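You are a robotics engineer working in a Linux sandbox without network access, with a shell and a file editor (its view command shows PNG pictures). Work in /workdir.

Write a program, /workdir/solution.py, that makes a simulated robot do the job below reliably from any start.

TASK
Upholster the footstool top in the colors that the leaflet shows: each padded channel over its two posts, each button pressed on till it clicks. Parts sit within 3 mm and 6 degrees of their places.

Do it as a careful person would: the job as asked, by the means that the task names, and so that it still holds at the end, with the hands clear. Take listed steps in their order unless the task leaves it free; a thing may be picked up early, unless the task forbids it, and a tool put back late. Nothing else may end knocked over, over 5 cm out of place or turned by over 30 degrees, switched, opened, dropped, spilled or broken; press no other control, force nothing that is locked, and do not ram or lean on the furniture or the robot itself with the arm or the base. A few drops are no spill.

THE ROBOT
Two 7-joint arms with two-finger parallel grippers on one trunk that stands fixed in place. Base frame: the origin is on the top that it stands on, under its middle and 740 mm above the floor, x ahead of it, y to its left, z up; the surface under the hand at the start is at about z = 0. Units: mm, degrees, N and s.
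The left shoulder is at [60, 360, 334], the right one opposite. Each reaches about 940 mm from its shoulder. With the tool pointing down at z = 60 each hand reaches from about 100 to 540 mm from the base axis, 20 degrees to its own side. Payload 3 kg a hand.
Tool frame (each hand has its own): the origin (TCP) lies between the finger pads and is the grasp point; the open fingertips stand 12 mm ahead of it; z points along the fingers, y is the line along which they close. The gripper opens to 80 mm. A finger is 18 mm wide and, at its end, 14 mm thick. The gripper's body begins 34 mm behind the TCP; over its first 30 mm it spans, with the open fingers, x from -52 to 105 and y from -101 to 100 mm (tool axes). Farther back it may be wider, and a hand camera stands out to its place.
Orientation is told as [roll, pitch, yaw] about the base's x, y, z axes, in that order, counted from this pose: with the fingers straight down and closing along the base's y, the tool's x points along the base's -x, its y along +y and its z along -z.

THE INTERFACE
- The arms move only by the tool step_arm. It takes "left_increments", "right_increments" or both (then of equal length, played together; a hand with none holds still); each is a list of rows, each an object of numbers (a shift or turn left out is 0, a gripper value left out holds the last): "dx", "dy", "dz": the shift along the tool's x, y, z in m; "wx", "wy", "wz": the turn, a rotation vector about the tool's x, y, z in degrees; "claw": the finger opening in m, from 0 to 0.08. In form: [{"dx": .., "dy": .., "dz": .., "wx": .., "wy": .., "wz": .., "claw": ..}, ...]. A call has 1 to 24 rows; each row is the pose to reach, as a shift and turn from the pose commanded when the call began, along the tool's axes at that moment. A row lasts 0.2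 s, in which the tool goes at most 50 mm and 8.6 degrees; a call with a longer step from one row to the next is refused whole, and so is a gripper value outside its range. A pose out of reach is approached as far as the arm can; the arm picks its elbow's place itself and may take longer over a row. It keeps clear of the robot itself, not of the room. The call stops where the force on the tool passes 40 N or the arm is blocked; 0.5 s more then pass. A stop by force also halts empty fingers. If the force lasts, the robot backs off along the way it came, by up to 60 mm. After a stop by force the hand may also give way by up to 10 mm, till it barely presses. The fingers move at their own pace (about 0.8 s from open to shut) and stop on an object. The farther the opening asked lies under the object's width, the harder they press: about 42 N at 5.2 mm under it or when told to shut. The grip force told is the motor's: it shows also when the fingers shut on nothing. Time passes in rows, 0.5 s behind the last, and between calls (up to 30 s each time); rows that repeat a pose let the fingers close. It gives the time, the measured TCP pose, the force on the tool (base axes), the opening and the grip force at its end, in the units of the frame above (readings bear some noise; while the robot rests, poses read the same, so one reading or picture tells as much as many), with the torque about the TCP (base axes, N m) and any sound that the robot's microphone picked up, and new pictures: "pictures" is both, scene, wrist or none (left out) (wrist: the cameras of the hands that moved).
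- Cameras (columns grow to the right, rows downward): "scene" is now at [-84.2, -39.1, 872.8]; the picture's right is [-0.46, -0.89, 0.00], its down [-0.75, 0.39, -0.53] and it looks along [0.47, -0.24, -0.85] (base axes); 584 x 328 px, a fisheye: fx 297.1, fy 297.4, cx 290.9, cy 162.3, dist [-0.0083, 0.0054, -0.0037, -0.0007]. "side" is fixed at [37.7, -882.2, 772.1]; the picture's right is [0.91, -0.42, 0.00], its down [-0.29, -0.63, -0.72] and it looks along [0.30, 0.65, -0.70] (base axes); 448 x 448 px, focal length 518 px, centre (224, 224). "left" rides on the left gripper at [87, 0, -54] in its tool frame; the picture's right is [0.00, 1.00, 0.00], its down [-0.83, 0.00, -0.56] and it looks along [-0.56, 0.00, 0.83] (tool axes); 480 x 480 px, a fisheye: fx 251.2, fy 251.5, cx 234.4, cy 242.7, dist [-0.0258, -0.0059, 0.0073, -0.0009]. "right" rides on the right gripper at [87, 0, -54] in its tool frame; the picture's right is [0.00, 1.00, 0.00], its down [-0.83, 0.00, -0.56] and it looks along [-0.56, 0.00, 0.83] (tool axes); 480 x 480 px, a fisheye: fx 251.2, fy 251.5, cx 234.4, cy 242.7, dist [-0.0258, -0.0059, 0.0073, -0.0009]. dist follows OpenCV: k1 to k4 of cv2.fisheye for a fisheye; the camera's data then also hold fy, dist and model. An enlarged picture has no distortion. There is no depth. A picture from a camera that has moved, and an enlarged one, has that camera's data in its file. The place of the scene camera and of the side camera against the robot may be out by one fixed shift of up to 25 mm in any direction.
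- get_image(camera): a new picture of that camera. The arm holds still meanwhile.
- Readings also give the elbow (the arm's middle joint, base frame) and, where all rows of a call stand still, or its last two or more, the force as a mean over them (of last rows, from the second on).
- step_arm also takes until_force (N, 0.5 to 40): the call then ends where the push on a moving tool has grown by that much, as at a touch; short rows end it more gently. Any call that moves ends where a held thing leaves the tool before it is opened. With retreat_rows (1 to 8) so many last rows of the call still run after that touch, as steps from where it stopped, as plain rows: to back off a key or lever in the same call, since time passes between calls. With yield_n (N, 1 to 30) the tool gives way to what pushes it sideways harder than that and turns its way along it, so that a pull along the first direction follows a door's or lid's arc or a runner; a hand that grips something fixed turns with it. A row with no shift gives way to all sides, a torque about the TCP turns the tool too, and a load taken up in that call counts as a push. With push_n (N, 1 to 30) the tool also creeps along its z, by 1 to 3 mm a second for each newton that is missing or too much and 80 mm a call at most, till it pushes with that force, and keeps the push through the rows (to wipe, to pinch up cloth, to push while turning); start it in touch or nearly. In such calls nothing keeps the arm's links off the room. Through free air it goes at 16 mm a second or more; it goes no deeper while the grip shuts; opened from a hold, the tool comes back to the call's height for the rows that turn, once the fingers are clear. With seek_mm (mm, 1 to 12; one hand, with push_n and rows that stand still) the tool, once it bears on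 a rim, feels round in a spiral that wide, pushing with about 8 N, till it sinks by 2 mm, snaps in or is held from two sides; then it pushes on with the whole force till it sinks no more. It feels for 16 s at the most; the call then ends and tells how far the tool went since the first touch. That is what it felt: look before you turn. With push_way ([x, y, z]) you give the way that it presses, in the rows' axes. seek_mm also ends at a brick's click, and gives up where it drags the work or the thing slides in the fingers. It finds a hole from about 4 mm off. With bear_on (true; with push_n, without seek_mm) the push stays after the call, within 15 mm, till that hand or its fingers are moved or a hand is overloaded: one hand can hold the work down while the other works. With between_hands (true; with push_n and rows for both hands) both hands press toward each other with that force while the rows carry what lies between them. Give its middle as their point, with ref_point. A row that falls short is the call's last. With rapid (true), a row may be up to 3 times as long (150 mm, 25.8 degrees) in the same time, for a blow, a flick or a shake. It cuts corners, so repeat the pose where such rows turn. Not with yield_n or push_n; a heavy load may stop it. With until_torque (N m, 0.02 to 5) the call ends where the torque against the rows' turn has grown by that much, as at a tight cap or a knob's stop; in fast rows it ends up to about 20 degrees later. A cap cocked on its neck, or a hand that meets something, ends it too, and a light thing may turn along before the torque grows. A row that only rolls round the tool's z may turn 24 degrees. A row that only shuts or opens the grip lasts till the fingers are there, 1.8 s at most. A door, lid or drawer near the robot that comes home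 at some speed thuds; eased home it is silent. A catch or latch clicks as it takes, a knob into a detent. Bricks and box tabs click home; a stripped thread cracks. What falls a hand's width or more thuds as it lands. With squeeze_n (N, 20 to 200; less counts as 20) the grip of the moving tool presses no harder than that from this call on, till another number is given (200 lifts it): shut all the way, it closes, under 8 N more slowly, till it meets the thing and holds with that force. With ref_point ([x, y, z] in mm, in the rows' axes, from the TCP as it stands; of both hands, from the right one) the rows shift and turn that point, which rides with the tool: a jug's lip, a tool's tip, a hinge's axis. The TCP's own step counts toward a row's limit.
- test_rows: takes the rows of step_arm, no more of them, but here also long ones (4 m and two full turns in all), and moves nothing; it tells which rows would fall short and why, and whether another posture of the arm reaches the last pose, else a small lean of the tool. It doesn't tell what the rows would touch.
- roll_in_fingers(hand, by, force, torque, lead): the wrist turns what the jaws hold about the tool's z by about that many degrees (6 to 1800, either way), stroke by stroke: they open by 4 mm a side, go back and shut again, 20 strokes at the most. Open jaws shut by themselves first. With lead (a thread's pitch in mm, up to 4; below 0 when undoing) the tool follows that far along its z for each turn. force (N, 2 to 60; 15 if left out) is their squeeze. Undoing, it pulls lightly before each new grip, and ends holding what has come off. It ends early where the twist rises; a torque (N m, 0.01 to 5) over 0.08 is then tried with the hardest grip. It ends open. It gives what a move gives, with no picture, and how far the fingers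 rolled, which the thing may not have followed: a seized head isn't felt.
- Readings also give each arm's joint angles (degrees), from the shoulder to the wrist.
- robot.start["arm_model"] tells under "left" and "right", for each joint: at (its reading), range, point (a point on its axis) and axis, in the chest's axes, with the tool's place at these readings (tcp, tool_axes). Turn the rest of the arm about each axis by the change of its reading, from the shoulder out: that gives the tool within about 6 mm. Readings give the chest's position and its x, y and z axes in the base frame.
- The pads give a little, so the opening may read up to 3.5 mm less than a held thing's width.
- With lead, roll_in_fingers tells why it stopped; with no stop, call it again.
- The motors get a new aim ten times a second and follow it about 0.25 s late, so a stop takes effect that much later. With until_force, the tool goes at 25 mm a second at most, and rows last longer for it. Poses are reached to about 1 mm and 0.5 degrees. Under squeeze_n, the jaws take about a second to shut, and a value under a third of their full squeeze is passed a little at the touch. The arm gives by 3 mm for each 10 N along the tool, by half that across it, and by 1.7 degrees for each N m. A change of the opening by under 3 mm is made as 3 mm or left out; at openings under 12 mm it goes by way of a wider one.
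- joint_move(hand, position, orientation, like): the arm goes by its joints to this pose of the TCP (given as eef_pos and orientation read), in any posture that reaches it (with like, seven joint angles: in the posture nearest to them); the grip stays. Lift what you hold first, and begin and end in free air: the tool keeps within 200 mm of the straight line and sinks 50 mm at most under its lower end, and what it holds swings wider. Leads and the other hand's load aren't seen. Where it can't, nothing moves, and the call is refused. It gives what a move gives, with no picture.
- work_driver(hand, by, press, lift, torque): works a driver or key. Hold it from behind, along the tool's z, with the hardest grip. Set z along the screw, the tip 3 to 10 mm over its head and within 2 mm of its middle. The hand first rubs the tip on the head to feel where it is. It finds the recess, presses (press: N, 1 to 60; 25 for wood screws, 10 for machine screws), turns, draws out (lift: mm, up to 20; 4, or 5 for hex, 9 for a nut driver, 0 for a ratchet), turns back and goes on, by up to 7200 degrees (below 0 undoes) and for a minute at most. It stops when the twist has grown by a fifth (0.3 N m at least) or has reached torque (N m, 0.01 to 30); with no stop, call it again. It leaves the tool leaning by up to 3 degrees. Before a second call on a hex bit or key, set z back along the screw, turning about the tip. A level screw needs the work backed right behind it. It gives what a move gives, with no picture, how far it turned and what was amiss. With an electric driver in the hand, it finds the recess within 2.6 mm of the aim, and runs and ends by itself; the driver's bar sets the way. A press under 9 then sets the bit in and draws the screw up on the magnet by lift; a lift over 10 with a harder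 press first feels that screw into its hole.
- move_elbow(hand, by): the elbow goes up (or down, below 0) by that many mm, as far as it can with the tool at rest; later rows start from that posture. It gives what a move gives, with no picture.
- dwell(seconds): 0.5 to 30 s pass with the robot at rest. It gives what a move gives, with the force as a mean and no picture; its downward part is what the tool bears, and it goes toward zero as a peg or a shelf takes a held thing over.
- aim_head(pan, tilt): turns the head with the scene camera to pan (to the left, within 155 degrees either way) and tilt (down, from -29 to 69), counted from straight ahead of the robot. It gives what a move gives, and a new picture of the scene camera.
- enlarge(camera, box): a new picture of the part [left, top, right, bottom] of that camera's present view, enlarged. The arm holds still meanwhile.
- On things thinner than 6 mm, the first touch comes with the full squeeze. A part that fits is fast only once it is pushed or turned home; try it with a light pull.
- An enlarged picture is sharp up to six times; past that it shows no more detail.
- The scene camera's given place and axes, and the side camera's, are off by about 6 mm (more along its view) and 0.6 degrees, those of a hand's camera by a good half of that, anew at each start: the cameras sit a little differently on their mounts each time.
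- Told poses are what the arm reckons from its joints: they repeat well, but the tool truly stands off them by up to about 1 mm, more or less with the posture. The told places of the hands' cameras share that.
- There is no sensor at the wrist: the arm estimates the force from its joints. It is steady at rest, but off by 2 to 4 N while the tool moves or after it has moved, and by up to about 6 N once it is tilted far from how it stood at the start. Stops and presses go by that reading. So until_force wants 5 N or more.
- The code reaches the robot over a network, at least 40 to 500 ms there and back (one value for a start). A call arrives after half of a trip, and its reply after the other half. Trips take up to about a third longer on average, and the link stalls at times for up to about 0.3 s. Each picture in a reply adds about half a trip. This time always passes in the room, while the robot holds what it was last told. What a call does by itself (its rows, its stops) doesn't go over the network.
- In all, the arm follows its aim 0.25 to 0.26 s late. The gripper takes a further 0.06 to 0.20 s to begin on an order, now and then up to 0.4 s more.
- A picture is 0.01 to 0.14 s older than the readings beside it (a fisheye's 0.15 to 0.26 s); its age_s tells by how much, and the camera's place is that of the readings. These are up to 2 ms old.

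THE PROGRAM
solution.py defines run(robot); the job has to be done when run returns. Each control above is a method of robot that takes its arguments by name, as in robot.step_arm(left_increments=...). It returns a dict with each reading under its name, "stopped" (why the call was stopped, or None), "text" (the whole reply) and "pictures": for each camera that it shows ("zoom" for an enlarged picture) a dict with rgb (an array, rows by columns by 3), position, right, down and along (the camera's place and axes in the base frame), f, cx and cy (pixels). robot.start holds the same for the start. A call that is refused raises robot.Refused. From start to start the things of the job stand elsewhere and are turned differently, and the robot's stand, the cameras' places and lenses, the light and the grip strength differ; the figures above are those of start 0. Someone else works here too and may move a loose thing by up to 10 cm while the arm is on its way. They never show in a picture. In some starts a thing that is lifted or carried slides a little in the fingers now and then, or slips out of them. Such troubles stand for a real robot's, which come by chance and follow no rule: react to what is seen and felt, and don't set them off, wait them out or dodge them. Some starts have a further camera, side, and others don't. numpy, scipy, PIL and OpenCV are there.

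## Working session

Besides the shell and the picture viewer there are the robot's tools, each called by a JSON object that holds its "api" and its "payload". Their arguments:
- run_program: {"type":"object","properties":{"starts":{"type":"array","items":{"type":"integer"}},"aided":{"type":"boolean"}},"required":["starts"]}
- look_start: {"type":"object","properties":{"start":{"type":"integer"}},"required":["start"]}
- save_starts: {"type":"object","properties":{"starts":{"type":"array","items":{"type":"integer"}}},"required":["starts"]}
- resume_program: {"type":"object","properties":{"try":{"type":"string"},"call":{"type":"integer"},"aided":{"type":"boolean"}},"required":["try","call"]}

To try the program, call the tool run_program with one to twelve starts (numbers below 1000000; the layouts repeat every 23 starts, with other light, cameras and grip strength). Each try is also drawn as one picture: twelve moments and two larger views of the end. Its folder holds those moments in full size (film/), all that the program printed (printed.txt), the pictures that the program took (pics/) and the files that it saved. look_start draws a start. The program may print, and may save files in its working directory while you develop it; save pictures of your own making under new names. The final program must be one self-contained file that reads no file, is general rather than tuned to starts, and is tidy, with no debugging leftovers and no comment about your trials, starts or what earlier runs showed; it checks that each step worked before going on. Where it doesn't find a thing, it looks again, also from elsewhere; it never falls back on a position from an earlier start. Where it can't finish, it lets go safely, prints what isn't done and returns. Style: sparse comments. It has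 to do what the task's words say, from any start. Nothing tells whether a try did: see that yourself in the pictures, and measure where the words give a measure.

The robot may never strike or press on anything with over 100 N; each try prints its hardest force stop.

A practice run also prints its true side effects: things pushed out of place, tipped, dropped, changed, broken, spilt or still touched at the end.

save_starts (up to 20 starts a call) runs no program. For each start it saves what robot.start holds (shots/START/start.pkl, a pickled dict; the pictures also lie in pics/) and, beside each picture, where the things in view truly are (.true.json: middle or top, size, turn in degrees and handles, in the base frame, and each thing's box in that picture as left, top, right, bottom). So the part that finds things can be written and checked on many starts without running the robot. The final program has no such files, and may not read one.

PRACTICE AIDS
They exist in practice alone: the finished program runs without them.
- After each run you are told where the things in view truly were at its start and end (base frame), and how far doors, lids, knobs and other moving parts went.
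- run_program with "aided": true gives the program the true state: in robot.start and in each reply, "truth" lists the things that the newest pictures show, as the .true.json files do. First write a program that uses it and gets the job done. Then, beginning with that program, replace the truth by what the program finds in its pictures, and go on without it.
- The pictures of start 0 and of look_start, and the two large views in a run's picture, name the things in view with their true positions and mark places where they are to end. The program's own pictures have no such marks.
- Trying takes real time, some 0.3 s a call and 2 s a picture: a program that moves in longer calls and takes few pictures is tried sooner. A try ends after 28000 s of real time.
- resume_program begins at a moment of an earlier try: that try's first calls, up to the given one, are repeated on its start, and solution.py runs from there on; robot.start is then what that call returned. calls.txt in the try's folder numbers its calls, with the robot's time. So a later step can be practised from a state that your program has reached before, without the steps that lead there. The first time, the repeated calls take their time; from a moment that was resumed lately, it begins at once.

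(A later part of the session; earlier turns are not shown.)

```bash
cd /workdir; cat src/a_core.py src/a_space.py
```

```text
"""Upholsters the footstool top: four padded channels, then eight buttons, in the leaflet's colours."""
import itertools
import math
from contextlib import suppress
from dataclasses import dataclass, replace
from functools import cache, cached_property, lru_cache

import cv2
import numpy as np
from scipy.optimize import least_squares, linear_sum_assignment
from scipy.spatial import KDTree
from scipy.spatial.transform import Rotation

# Lengths in mm. The board's x runs across the channels; its tag is on the -y side.
SLOTS = 56.5 * np.array([-1.5, -.5, .5, 1.5])
EYELETS = np.array([-42.1, 42.1])
TIP_Z = 50.
POSTS = np.array([(x, y, TIP_Z) for x in SLOTS for y in EYELETS])
SEAT_Z = {'channel': 14., 'button': 43.}
SIZE = {'channel': np.array([54., 170., 32.]), 'button': np.array([26., 26., 14.])}
EYELET_CENTRES = np.array([(0, y, 29.1) for y in EYELETS])
FINGERTIP = 12.
OPENING = {'channel': 62., 'button': 34.}
TURNS = {'channel': (0, 180), 'button': range(0, 360, 6)}
LEAFLET_WIDTH, LEAFLET_SLOPE, LEAFLET_LEAN = 420., 300., 30.
PANEL, PANEL_SCALE = (133.7, 69.3, 0), .484

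# Link number, centre (from the right shoulder, all joints at zero), radius.
LINK_BALLS = np.array([
    (0, 0, 0, -180, 60), (0, 0, 0, -130, 62), (0, 0, -25, -75, 62), (0, 0, -30, 0, 62), (0, 0, -75, 0, 60),
    (1, 0, 30, 0, 62), (1, 0, 75, 0, 60), (1, 0, 25, 70, 60), (1, 0, 0, 125, 60), (1, 0, 0, 175, 60),
    (2, 0, 0, 220, 60), (2, 35, 25, 265, 58), (2, 82, 20, 316, 58), (2, 82, 60, 316, 58),
    (3, 82, -20, 316, 58), (3, 82, -60, 316, 58), (3, 35, -25, 370, 56), (3, 0, 0, 415, 60),
    (4, 0, 0, 475, 60), (4, 0, 45, 520, 50), (4, 0, 80, 565, 36), (4, 0, 88, 605, 36), (4, 0, 90, 645, 40),
    (4, 0, 75, 700, 58), (4, 0, 45, 700, 58),
    (5, 0, 0, 700, 54), (5, -45, 0, 690, 54), (5, -88, 0, 660, 52), (5, -88, 0, 710, 50)], float)
# Centre in the right hand's tool frame, radius. The camera and its stalk come first.
CAMERA_BALLS = [(91, 0, -61, 16), (66, 0, -82, 12), (45, 0, -92, 12)] + [
    (x, y, z, 8) for x in (85, 98) for y in (-8, 8) for z in (-52, -70)]
HAND_BALLS = np.array(
    CAMERA_BALLS + [(0, 0, -125, 46), (0, 0, -160, 46), (0, -62, -127, 28)]
    + [(-44, y, z, 8) for y in (-8, 8) for z in (-52, -61, -70, -79)]
    + [(0, y, -56, 23) for y in np.linspace(-78, 78, 9)]
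    + [(0, y, -78, 31) for y in np.linspace(-70, 70, 7)]
    + [(x, y, -46, 12) for x in (-9, 9) for y in (-89, 89)], float)
FINGER_BALLS = np.array([(-3, 7, 5, 7), (3, 7, 5, 7), (0, 7, -5, 8), (0, 13, -16, 11), (0, 18, -28, 12)], float)
PARKED = np.radians([(azimuth, -12, 0, 100, 0, 88, -60) for azimuth in (-70, -125, -25, -158)])

# Least clearance of the body, of the fingers, from the robot itself and above the table.
TRANSIT, CLOSE = np.array([11, 9, 40, 58]), np.array([0, 0, 38, -2])

rng = np.random.default_rng(0)


class Trouble(Exception):
    """A step did not work; it may be tried again."""


class NoRoute(Trouble):
    pass


class Slipped(Trouble):
    def __init__(self, part):
        super().__init__(f'the {part} slipped out of the fingers')
        self.part = part


def frame(position=(0, 0, 0), yaw=0., pitch=0., roll=0.):
    T = np.eye(4)
    T[:3, :3] = Rotation.from_euler('xyz', [roll, pitch, yaw], degrees=True).as_matrix()
    T[:3, 3] = position
    return T


def motion(T):
    """A frame as its shift and its rotation vector in degrees."""
    return np.r_[T[:3, 3], Rotation.from_matrix(T[:3, :3]).as_rotvec(degrees=True)]


def motions(vectors):
    frames = np.tile(np.eye(4), (len(vectors), 1, 1))
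    frames[:, :3, :3], frames[:, :3, 3] = Rotation.from_rotvec(vectors[:, 3:], degrees=True).as_matrix(), vectors[:, :3]
    return frames


DOWN = np.diag([-1., 1., -1., 1.])
inverse = np.linalg.inv


def tool(position, yaw, lean=0.):
    return frame(position, yaw, lean) @ DOWN


def shifted(T, by):
    return frame(by) @ T


def backed(T, by):
    return T @ frame((0, 0, -by))


def fingertip_depth(lean):
    """How far the fingers of a leaning tool reach below its TCP."""
    return FINGERTIP * math.cos(math.radians(lean)) + 9 * abs(math.sin(math.radians(lean)))


def apply(T, points):
    return np.asarray(points, float) @ T[:3, :3].T + T[:3, 3]


def yaw_of(T):
    return math.degrees(math.atan2(-T[0, 1], T[1, 1]))


def levelled(T):
    return frame((*T[:2, 3], 0), yaw_of(T))


def apart(A, B):
    return float(np.linalg.norm(A[:2, 3] - B[:2, 3]))


def grid(xs, ys, z=0.):
    X, Y = np.meshgrid(xs, ys)
    return np.dstack([X, Y, np.full(X.shape, float(z))])


def block(T, centre, size, rounding=0.):
    """An upright prism with rounded corners in the frame T."""
    return inverse(T @ frame(centre)), np.array(size) / 2, rounding


def distances(blocks, points):
    """Signed distance of each point to each block; blocks along the last axis."""
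    T, half, rounding = (np.array(a, np.float32) for a in zip(*blocks))
    local = points.reshape(-1, 3).astype(np.float32) @ T[:, :3, :3].transpose(2, 1, 0).reshape(3, -1)
    local = np.abs(local.reshape(-1, 3, len(T)) + T[:, :3, 3].T) - half.T
    flat = corner(local[:, 0] + rounding, local[:, 1] + rounding) - rounding
    return corner(flat, local[:, 2]).reshape(points.shape[:-1] + (len(T),))


def corner(a, b):
    return np.sqrt(np.maximum(a, 0) ** 2 + np.maximum(b, 0) ** 2) + np.minimum(np.maximum(a, b), 0)


def ball_gaps(a, ra, b, rb):
    a, ra, b, rb = (x.astype(np.float32) for x in (a, ra, b, rb))
    square = (a * a).sum(-1)[..., None] + (b * b).sum(-1)[..., None, :] - 2 * a @ np.swapaxes(b, -1, -2)
    return np.sqrt(np.maximum(square, 0)) - ra[:, None] - rb


MAST = [block(frame(), *shape) for shape in (
    ((0, 0, 20), (104, 104, 60), 52), ((0, 0, 65), (76, 76, 40), 20), ((-27, 0, 97), (186, 60, 26), 6),
    ((-88, 0, 115), (36, 36, 24), 18), ((-110, 0, 880), (220, 220, 200), 100))] + [
    block(frame((-10, 0, 100), pitch=-12), (0, 0, 400), (50, 44, 800), 22)]
FEET = [block(frame((0, y, 0)), *shape) for shape in (
    ((60, 0, 70), (132, 132, 140), 66), ((0, 0, 45), (170, 140, 90), 40), ((60, 0, 10), (146, 146, 60), 73),
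    ((-10, 0, 5), (176, 194, 30), 14)) for y in (-360, 360)]


@dataclass(eq=False)
class Part:
    kind: str
    colour: str
    pose: np.ndarray  # the middle of its underside; in the tool frame while it is held
    score: float = 1.
    rescues: int = 0

    def block(self, base=np.eye(4)):
        size = SIZE[self.kind]
        return block(base @ self.pose, (0, 0, size[2] / 2), size + 2, 13 if self.kind == 'button' else 8)

    def balls(self):
        if self.kind == 'button':
            return np.array([[*apply(self.pose, (0, 0, 10)), 14]])
        return np.c_[apply(self.pose, grid((-12, 12), np.linspace(-70, 70, 7), 16).reshape(-1, 3)), np.full(14, 17)]

    def distance(self, place):
        """How far its corners are from where they would be at that place."""
        corners = np.array(list(itertools.product((-.5, .5), (-.5, .5), (0, 1)))) * SIZE[self.kind]
        return min(np.linalg.norm(apply(self.pose, corners) - apply(place @ frame(yaw=turn), corners), axis=1).max()
                   for turn in TURNS[self.kind])

    def __str__(self):
        return f'{self.colour} {self.kind}'


class Arm:
    def __init__(self, name, start):
        model, chest = start['arm_model'][name], np.array(start['chest position'])
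        self.name, self.side = name, 1 if name == 'right' else -1
        self.at = np.radians(model['at'])
        self.low, self.high = np.radians(model['range']).T + np.radians([[4], [-4]])
        self.points = np.array(model['point']) + chest
        self.axes = np.array(model['axis']) / np.linalg.norm(model['axis'], axis=1)[:, None]
        self.cross = np.array([np.cross(np.eye(3), a) for a in self.axes])
        self.flange = frame(np.array(model['tcp']) + chest)
        self.flange[:3, :3] = Rotation.from_matrix(np.array(model['tool_axes']).T).as_matrix()
        self.link = LINK_BALLS[:, 0].astype(int)
        centres = np.c_[self.points[0] + LINK_BALLS[:, 1:4] * [1, self.side, 1], np.ones(len(self.link))]
        self.centres = inverse(self.links(np.zeros((1, 7)))[0, self.link]) @ centres[..., None]
        self.picture = start['pictures'][name]
        self.mount = inverse(tool_reading(start, name)) @ camera_frame(self.picture)
        self.correction, self.mat = frame(), None
        self.held, self.way_out = None, []

    def links(self, q):
        turn = (q - self.at)[..., None, None]
        T = np.zeros(q.shape + (4, 4))
        T[..., :3, :3] = np.eye(3) + np.sin(turn) * self.cross + (1 - np.cos(turn)) * (self.cross @ self.cross)
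        T[..., :3, 3] = self.points - (T[..., :3, :3] @ self.points[..., None])[..., 0]
        T[..., 3, 3] = 1
        for j in range(1, 7):
            T[:, j] = T[:, j - 1] @ T[:, j]
        return T

    def forward(self, q):
        return self.links(q)[:, 6] @ self.flange

    def solve(self, q, goal, steps=40):
        """Damped inverse kinematics from the seeds q; gives the angles and which of them got there."""
        q = np.clip(q, self.low, self.high)
        for _ in range(steps):
            T = self.links(q)
            now = T[:, 6] @ self.flange
            turn = Rotation.from_matrix(goal[..., :3, :3] @ now[:, :3, :3].transpose(0, 2, 1)).as_rotvec()
            error = np.c_[goal[..., :3, 3] - now[:, :3, 3], 200 * turn]
            axes = (T[..., :3, :3] @ self.axes[..., None])[..., 0]
            pivots = (T[..., :3, :3] @ self.points[..., None])[..., 0] + T[..., :3, 3]
            J = np.concatenate([np.cross(axes, now[:, None, :3, 3] - pivots), 200 * axes], 2)
            for _ in range(2):
                step = (J @ np.linalg.solve(J.transpose(0, 2, 1) @ J + 100 * np.eye(6), error[..., None]))[..., 0]
                J = J * ~(((q <= self.low) & (step < 0)) | ((q >= self.high) & (step > 0)))[..., None]
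            q = np.clip(q + step / np.maximum(1, np.abs(step).max(1, keepdims=True) / .4), self.low, self.high)
        return q, np.linalg.norm(error, axis=1) < 1

    def seeds(self, goals, count):
        """For each goal the plain elbow-up posture, then ever less usual ones."""
        away = goals[:, :2, 3] - self.points[0, :2]
        bearing = np.arctan2(away[:, 1], away[:, 0]) * self.side
        yaw = np.arctan2(-goals[:, 0, 1], goals[:, 1, 1]) * self.side
        q = np.tile(np.radians([0, 15, 0, 130, 0, 80, 0.]), (len(goals), count, 1))
        q[..., 0], q[..., 6] = bearing[:, None], (bearing - yaw)[:, None]
        spread = np.linspace(0, 1, count)[:, None] ** .5 * np.radians([50, 20, 50, 20, 130, 40, 90])
        q += spread * rng.standard_normal(q.shape)
        q[..., 6] = (q[..., 6] + math.radians(225)) % math.tau - math.radians(225)
        return q.reshape(-1, 7)

    def strain(self, q):
        """Zero for a plain posture; grows with a swung elbow or wrist and near the ends of the joints."""
        near_end = np.maximum(0, 1 - np.minimum(q - self.low, self.high - q) / math.radians(12))
        bent = np.maximum(0, math.radians(45) - q[:, 3])
        return .5 * np.abs(q[:, 2]) + .4 * np.abs(q[:, 4]) + (near_end ** 2).sum(1) + 3 * bent

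    def riding(self, opening, load=None):
        """Balls in the tool frame that cover the hand, the fingers and the load, in that order."""
        finger = FINGER_BALLS + [0, opening / 2, 0, 0]
        balls = [HAND_BALLS * [1, self.side, 1, 1], finger, finger * [1, -1, 1, 1]]
        return np.vstack(balls + ([load.balls()] if load else []))

    def balls(self, q, riding):
        """For each posture the centres of the balls on the links and on the tool; and their radii."""
        T = self.links(q)
        centres = [(T[:, self.link] @ self.centres)[..., :3, 0], carried(T[:, 6] @ self.flange, riding)]
        return np.concatenate(centres, 1), np.r_[LINK_BALLS[:, 4], riding[:, 3]]


def carried(poses, balls):
    return balls[:, :3] @ np.swapaxes(poses[..., :3, :3], -1, -2) + poses[..., None, :3, 3]


def tool_reading(state, hand):
    roll, pitch, yaw = state[hand + '_orientation']
    return frame(state[hand + '_eef_pos'], yaw, pitch, roll) @ DOWN


def camera_frame(picture):
    T = frame(picture['position'])
    T[:3, :3] = Rotation.from_matrix(np.array([picture[k] for k in ('right', 'down', 'along')]).T).as_matrix()
    return T


@dataclass
class Way:
    """By the joints to the gate, then in straight legs by way of near to the goal."""
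    cost: float
    q: np.ndarray
    gate: np.ndarray
    near: np.ndarray
    goal: np.ndarray
    spot: np.ndarray = None


class Space:
    """What one arm has to keep clear of; fingers and load may touch the work."""
    ASIDE = np.array([(0, 0, 15), (0, 0, 30), (0, 0, 50), (0, 0, 75)] + [
        (r * math.cos(a), r * math.sin(a), z) for r, z in ((25, 55), (50, 50), (50, 90), (90, 50), (140, 50))
        for a in np.arange(8) * math.tau / 8])

    def __init__(self, arm, blocks, other_balls, opening, load, work=()):
        self.arm, self.other, self.work = arm, other_balls, len(work)
        self.blocks = [*work, *blocks, *MAST, *FEET[::-1]]
        self.riding, self.empty = arm.riding(opening, load), arm.riding(opening)

    def slacks(self, centres, radii, hand, margins):
        """Room to spare beyond each of the margins; the hand's balls begin at that number."""
        fingers = hand + len(HAND_BALLS)
        gaps, floor = distances(self.blocks, centres) - radii[:, None], centres[..., 2] - radii
        body = np.minimum(gaps.min(-1), floor)[..., :fingers].min(-1)
        tips = gaps[..., fingers:, self.work:].min((-1, -2))
        gaps[..., hand:hand + len(CAMERA_BALLS), :] += 8
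        other = ball_gaps(centres, radii, *self.other).min((-1, -2)) - 4
        robot = np.minimum(gaps[..., :fingers, -4:].min((-1, -2)), other)
        return np.stack([body, tips, robot, floor.min(-1)], -1) - margins

    def hand(self, poses, margins, loaded=True):
        riding = self.riding if loaded else self.empty
        return self.slacks(carried(poses, riding), riding[:, 3], 0, margins)

    def whole(self, q, margins, loaded=True):
        centres, radii = self.arm.balls(q, self.riding if loaded else self.empty)
        elbow, wrist, hand = np.searchsorted(self.arm.link, (2, 5, 6))
        slacks = self.slacks(centres[:, elbow:], radii[elbow:], hand - elbow, margins)
        for first, until, extra in ((wrist - 4, elbow + 1, 19), (hand, wrist - 4, 25)):
            own = ball_gaps(centres[:, first:], radii[first:], centres[:, :until], radii[:until]).min((1, 2))
            slacks[:, 2] = np.minimum(slacks[:, 2], own + extra - margins[2])
        return slacks

    def free(self, q):
        return self.whole(q, TRANSIT).min(-1)

    def solutions(self, goals, count, now):
        """Postures for the goals, some of them found from the present one; with the goal number of each."""
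        index = np.repeat(np.arange(len(goals)), count)
        seeds = self.arm.seeds(goals, count)
        seeds[count - 1::count] = now
        q, good = self.arm.solve(seeds, goals[index])
        return q[good], index[good]

    def effort(self, q, now):
        return self.arm.strain(q) + .06 * np.linalg.norm(q - now, axis=1)

    def postures(self, goals, now, count=8):
        """Clear postures in free air for any of the goals, the best first; with their goal numbers."""
        q, index = self.solutions(np.array(goals), count, now) if len(goals) else (np.zeros((0, 7)), np.zeros(0))
        if len(q):
            order = np.argsort(self.effort(q, now))
            order = order[self.free(q[order]) > 1]
            q, index = q[order], index[order]
        return q, index

    @staticmethod
    def tightness(slacks):
        cost = (np.maximum(0, 1 - slacks[..., :3] / (25, 5, 10)) ** 2 * (2.5, 1.5, 2.5)).sum(-1)
        return np.where(slacks.min(-1) < 0, np.inf, cost + 3 * np.maximum(0, 1 - slacks[..., 0] / 5))

    def gate(self, q, near):
        """From the posture q by a straight leg towards free air: the cost, the angles and the pose there."""
        def rate(on_leg, at_end, aside):
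            return (self.tightness(on_leg.min(1)) / 3 + np.maximum(0, 2 - at_end).sum(-1) / 12
                    + np.linalg.norm(aside - (0, 0, 50), axis=1) / 200 + 99 * (at_end[:, 2] < -1))

        legs = np.tile(near, (len(self.ASIDE), 4, 1, 1))
        legs[..., :3, 3] += self.ASIDE[:, None] * np.array([.1, .3, .6, 1])[:, None]
        rough = rate(self.hand(legs, CLOSE), self.hand(legs[:, -1], TRANSIT), self.ASIDE)
        chosen = np.r_[0, 1, np.argsort(rough)[:8]]
        angles, good = self.arm.solve(np.tile(q, (4 * len(chosen), 1)), legs[chosen].reshape(-1, 4, 4), 14)
        cost = rate(self.whole(angles, CLOSE).reshape(-1, 4, 4), self.whole(angles[3::4], TRANSIT), self.ASIDE[chosen])
        cost[~good.reshape(-1, 4).all(1)] = np.inf
        return cost.min(), angles[3::4][cost.argmin()], legs[chosen[cost.argmin()], -1]

    def squeeze(self, goals):
        """The cost of the hand's tightness on its last stretch to each of the goals."""
        return np.concatenate([self.tightness(np.min([self.hand(backed(some, d), CLOSE, False) for d in (0, 25)], 0))
                               for some in np.array_split(goals, 1 + len(goals) // 200)])

    def way(self, goals, now, limit, stretch):
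        """The best way to any of the goals that costs less than the limit, or None."""
        best, cost = None, self.squeeze(goals)
        goals, cost = goals[cost < limit], cost[cost < limit]
        q, index = self.solutions(goals, int(np.clip(240 / len(goals), 5, 30)), now) if len(goals) else ((), ())
        if not len(q):
            return None
        cost = np.maximum(cost[index], self.tightness(self.whole(q, CLOSE, False) + 1)) + self.effort(q, now)
        order = np.argsort(cost)
        for i in order[np.sort(np.unique(index[order], return_index=True)[1])][:8]:
            if cost[i] < limit:
                near = backed(goals[index[i]], stretch)
                near[2, 3] = max(near[2, 3], goals[index[i], 2, 3] + .6 * stretch)
                extra, angles, gate = self.gate(q[i], near)
                if cost[i] + extra < limit:
                    best, limit = Way(cost[i] + extra, angles, gate, near, goals[index[i]]), cost[i] + extra - .1
        return best

    def route(self, start, end):
        """Joint angles to pass through from start to end, by two random trees that grow together; or None."""
        arm, ends = self.arm, np.array([start, end])
        at_ends, spots = self.whole(ends, TRANSIT), arm.forward(ends)[:, :3, 3]

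        def allowed(a, b, count):
            """Checks so many postures on each line; the margins shrink near an end that is itself tight."""
            q = np.linspace(a, b, count + 1, axis=1)[:, 1:].reshape(-1, 7)
            away = np.maximum(0, np.linalg.norm(arm.forward(q)[:, None, :3, 3] - spots, axis=-1) - 30)
            least = np.minimum(2, (at_ends - 1.5 + away[..., None] * (.05, .1, .03, .5)).min(1))
            return (self.whole(q, TRANSIT) >= least).all(1).reshape(-1, count)

        def clear(a, b):
            return all(allowed([a], [b], 2 + int(np.abs(b - a).max() / step)).all() for step in (.2, .02))

        def shortened(path):
            for _ in range(2):
                rest, path = [q for a, b in zip(path, path[1:]) for q in ((a + b) / 2, b)], path[:1]
                while rest:
                    k = next((k for k in range(len(rest) - 1, 0, -1) if clear(path[-1], rest[k])), 0)
                    path, rest = path + [rest[k]], rest[k + 1:]
                path.reverse()
            return path[1:]

        if clear(start, end):
            return [end]
        trees = [[start]], [[end]]
        for turn in range(240):
            paths, others = trees[turn % 2], trees[1 - turn % 2]
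            nodes, far = np.array([p[-1] for p in paths]), np.array([p[-1] for p in others])
            picked = nodes[(len(nodes) * rng.random(14) ** .5).astype(int)]
            scale = rng.choice((.05, .15, .4), (14, 1))
            aims = picked + scale * rng.standard_normal((14, 7))
            goals = arm.forward(picked[:8])
            goals[:, :3, 3] += 300 * scale[:8] * (rng.standard_normal((8, 3)) + (0, 0, .7))
            aims[:8] = arm.solve(aims[:8], goals, 5)[0]
            aims[-2:] = far[rng.integers(len(far))], np.r_[picked[-1, 0], PARKED[0, 1:]]
            nearest = np.linalg.norm(aims[:, None] - nodes, axis=-1).argmin(1)
            steps = np.clip(aims, arm.low, arm.high) - nodes[nearest]
            steps /= np.maximum(1, np.abs(steps).max(1, keepdims=True) / .35)
            share = allowed(nodes[nearest], nodes[nearest] + steps, 12).cumprod(1).mean(1)
            grown = [paths[k] + [nodes[k] + step * (s if s == 1 else .7 * s)]
                     for k, step, s in zip(nearest, steps, share) if s > .3]
            paths += grown
            if grown:
                new = np.array([p[-1] for p in grown])
                partner = np.linalg.norm(new[:, None] - far, axis=-1).argmin(1)
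                for path, k, hopeful in zip(grown, partner, allowed(new, far[partner], 7).all(1)):
                    if hopeful and clear(path[-1], far[k]):
                        return shortened((path + others[k][::-1])[::-1 if turn % 2 else 1])
        return None


def is_direct(arm, a, b):
    """Whether the tool stays near a straight line while the joints go from a to b."""
    spots = arm.forward(np.linspace(a, b, 9))[:, :3, 3]
    bulge = np.linalg.norm(spots - np.linspace(spots[0], spots[-1], 9), axis=1).max()
    sag = min(spots[0, 2], spots[-1, 2]) - spots[:, 2].min()
    return bulge < 110 and sag < 25 and np.abs(b - a).max() < 2.4


@dataclass(frozen=True)
class Grip:
    """A positive shift leaves more of the part on the camera's side; the jaws sweep it in from the side."""
    kind: str
    lean: float = 0
    shift: float = 0
    side: float = 0

    @property
    def opening(self):
        return OPENING[self.kind] + 2 * abs(self.side)

    @property
    def penalty(self):
        shift = abs(self.shift) / 50 + (self.shift < -25) if self.kind == 'channel' else abs(self.shift) / 8
        return .6 * bool(self.lean) + abs(self.lean) / 30 + shift + abs(self.side) / 14

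    @property
    def places(self):
        return self.shift >= -25 if self.kind == 'channel' else abs(self.lean) <= 20

    def load(self, colour=None, swept=True):
        z = 31 if self.kind == 'channel' else 2.7 + fingertip_depth(self.lean)
        return Part(self.kind, colour, inverse(tool((0 if swept else self.side, self.shift, z), 90, self.lean)))


GRIPS = {kind: sorted((Grip(kind, *g) for g in itertools.product(*choices)), key=lambda grip: grip.penalty)
         for kind, choices in (('channel', ((0, -10, 15, -20, 30, 40), (0, -25, 25, -50, 45, 60))),
                               ('button', ((0, -10, 10, -20, 20, -28, 30, 40, 50), (0, -4, 4), (0, -12, 12, -22, 22))))}


def pushes(leans, shifts, ahead, height):
    """Poses of the tool for sliding a part along its y, with the TCP that far ahead of the part's middle."""
    return np.array([frame((0, y, 0), turn) @ tool((shift, 0, height + fingertip_depth(lean)), 0, lean)
                     for lean, shift, y, turn in itertools.product(leans, shifts, ahead, (0, 180))])


# By opening: shut fingers push with their back, open ones with the back or the pad of one finger.
PUSHES = {'channel': {1: pushes((0, -20, 30), [0], [-105], 12), 80: pushes((0, -20, 30), [0], [-145], 12)},
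          'button': {80: pushes((0, -15, -28, -31, 25, 45), (0, -5, 5, -9, 9), (24.5, -71), 2.5)}}
SLIDE = {'channel': 90, 'button': 45}


def tool_goals(pose, load, tipped=np.eye(4)):
    """The poses of the tool that hold the load at that pose, or tipped out of it."""
    return [pose @ frame(yaw=turn) @ tipped @ inverse(load.pose) for turn in TURNS[load.kind]]


def is_parked(q):
    return np.abs(PARKED - q).max(1).min() < .1


def parking(other, spot, now):
    """Where the other arm waits during work at the spot: where it is, if that leaves room."""
    options = PARKED[np.argsort(np.abs(PARKED - now).max(1) > .1, kind='stable')]
    centres = other.balls(options, other.riding(80))[0]
    room, (elbow, forearm) = np.linalg.norm(centres[..., :2] - spot[:2], axis=-1), np.searchsorted(other.link, (2, 3))
    enough = min(300, np.linalg.norm(spot[:2] - other.points[0, :2]) - 20)
    return options[(np.minimum(room[:, forearm:].min(1), enough) + np.minimum(room[:, :elbow].min(1), 110)).argmax()]
```

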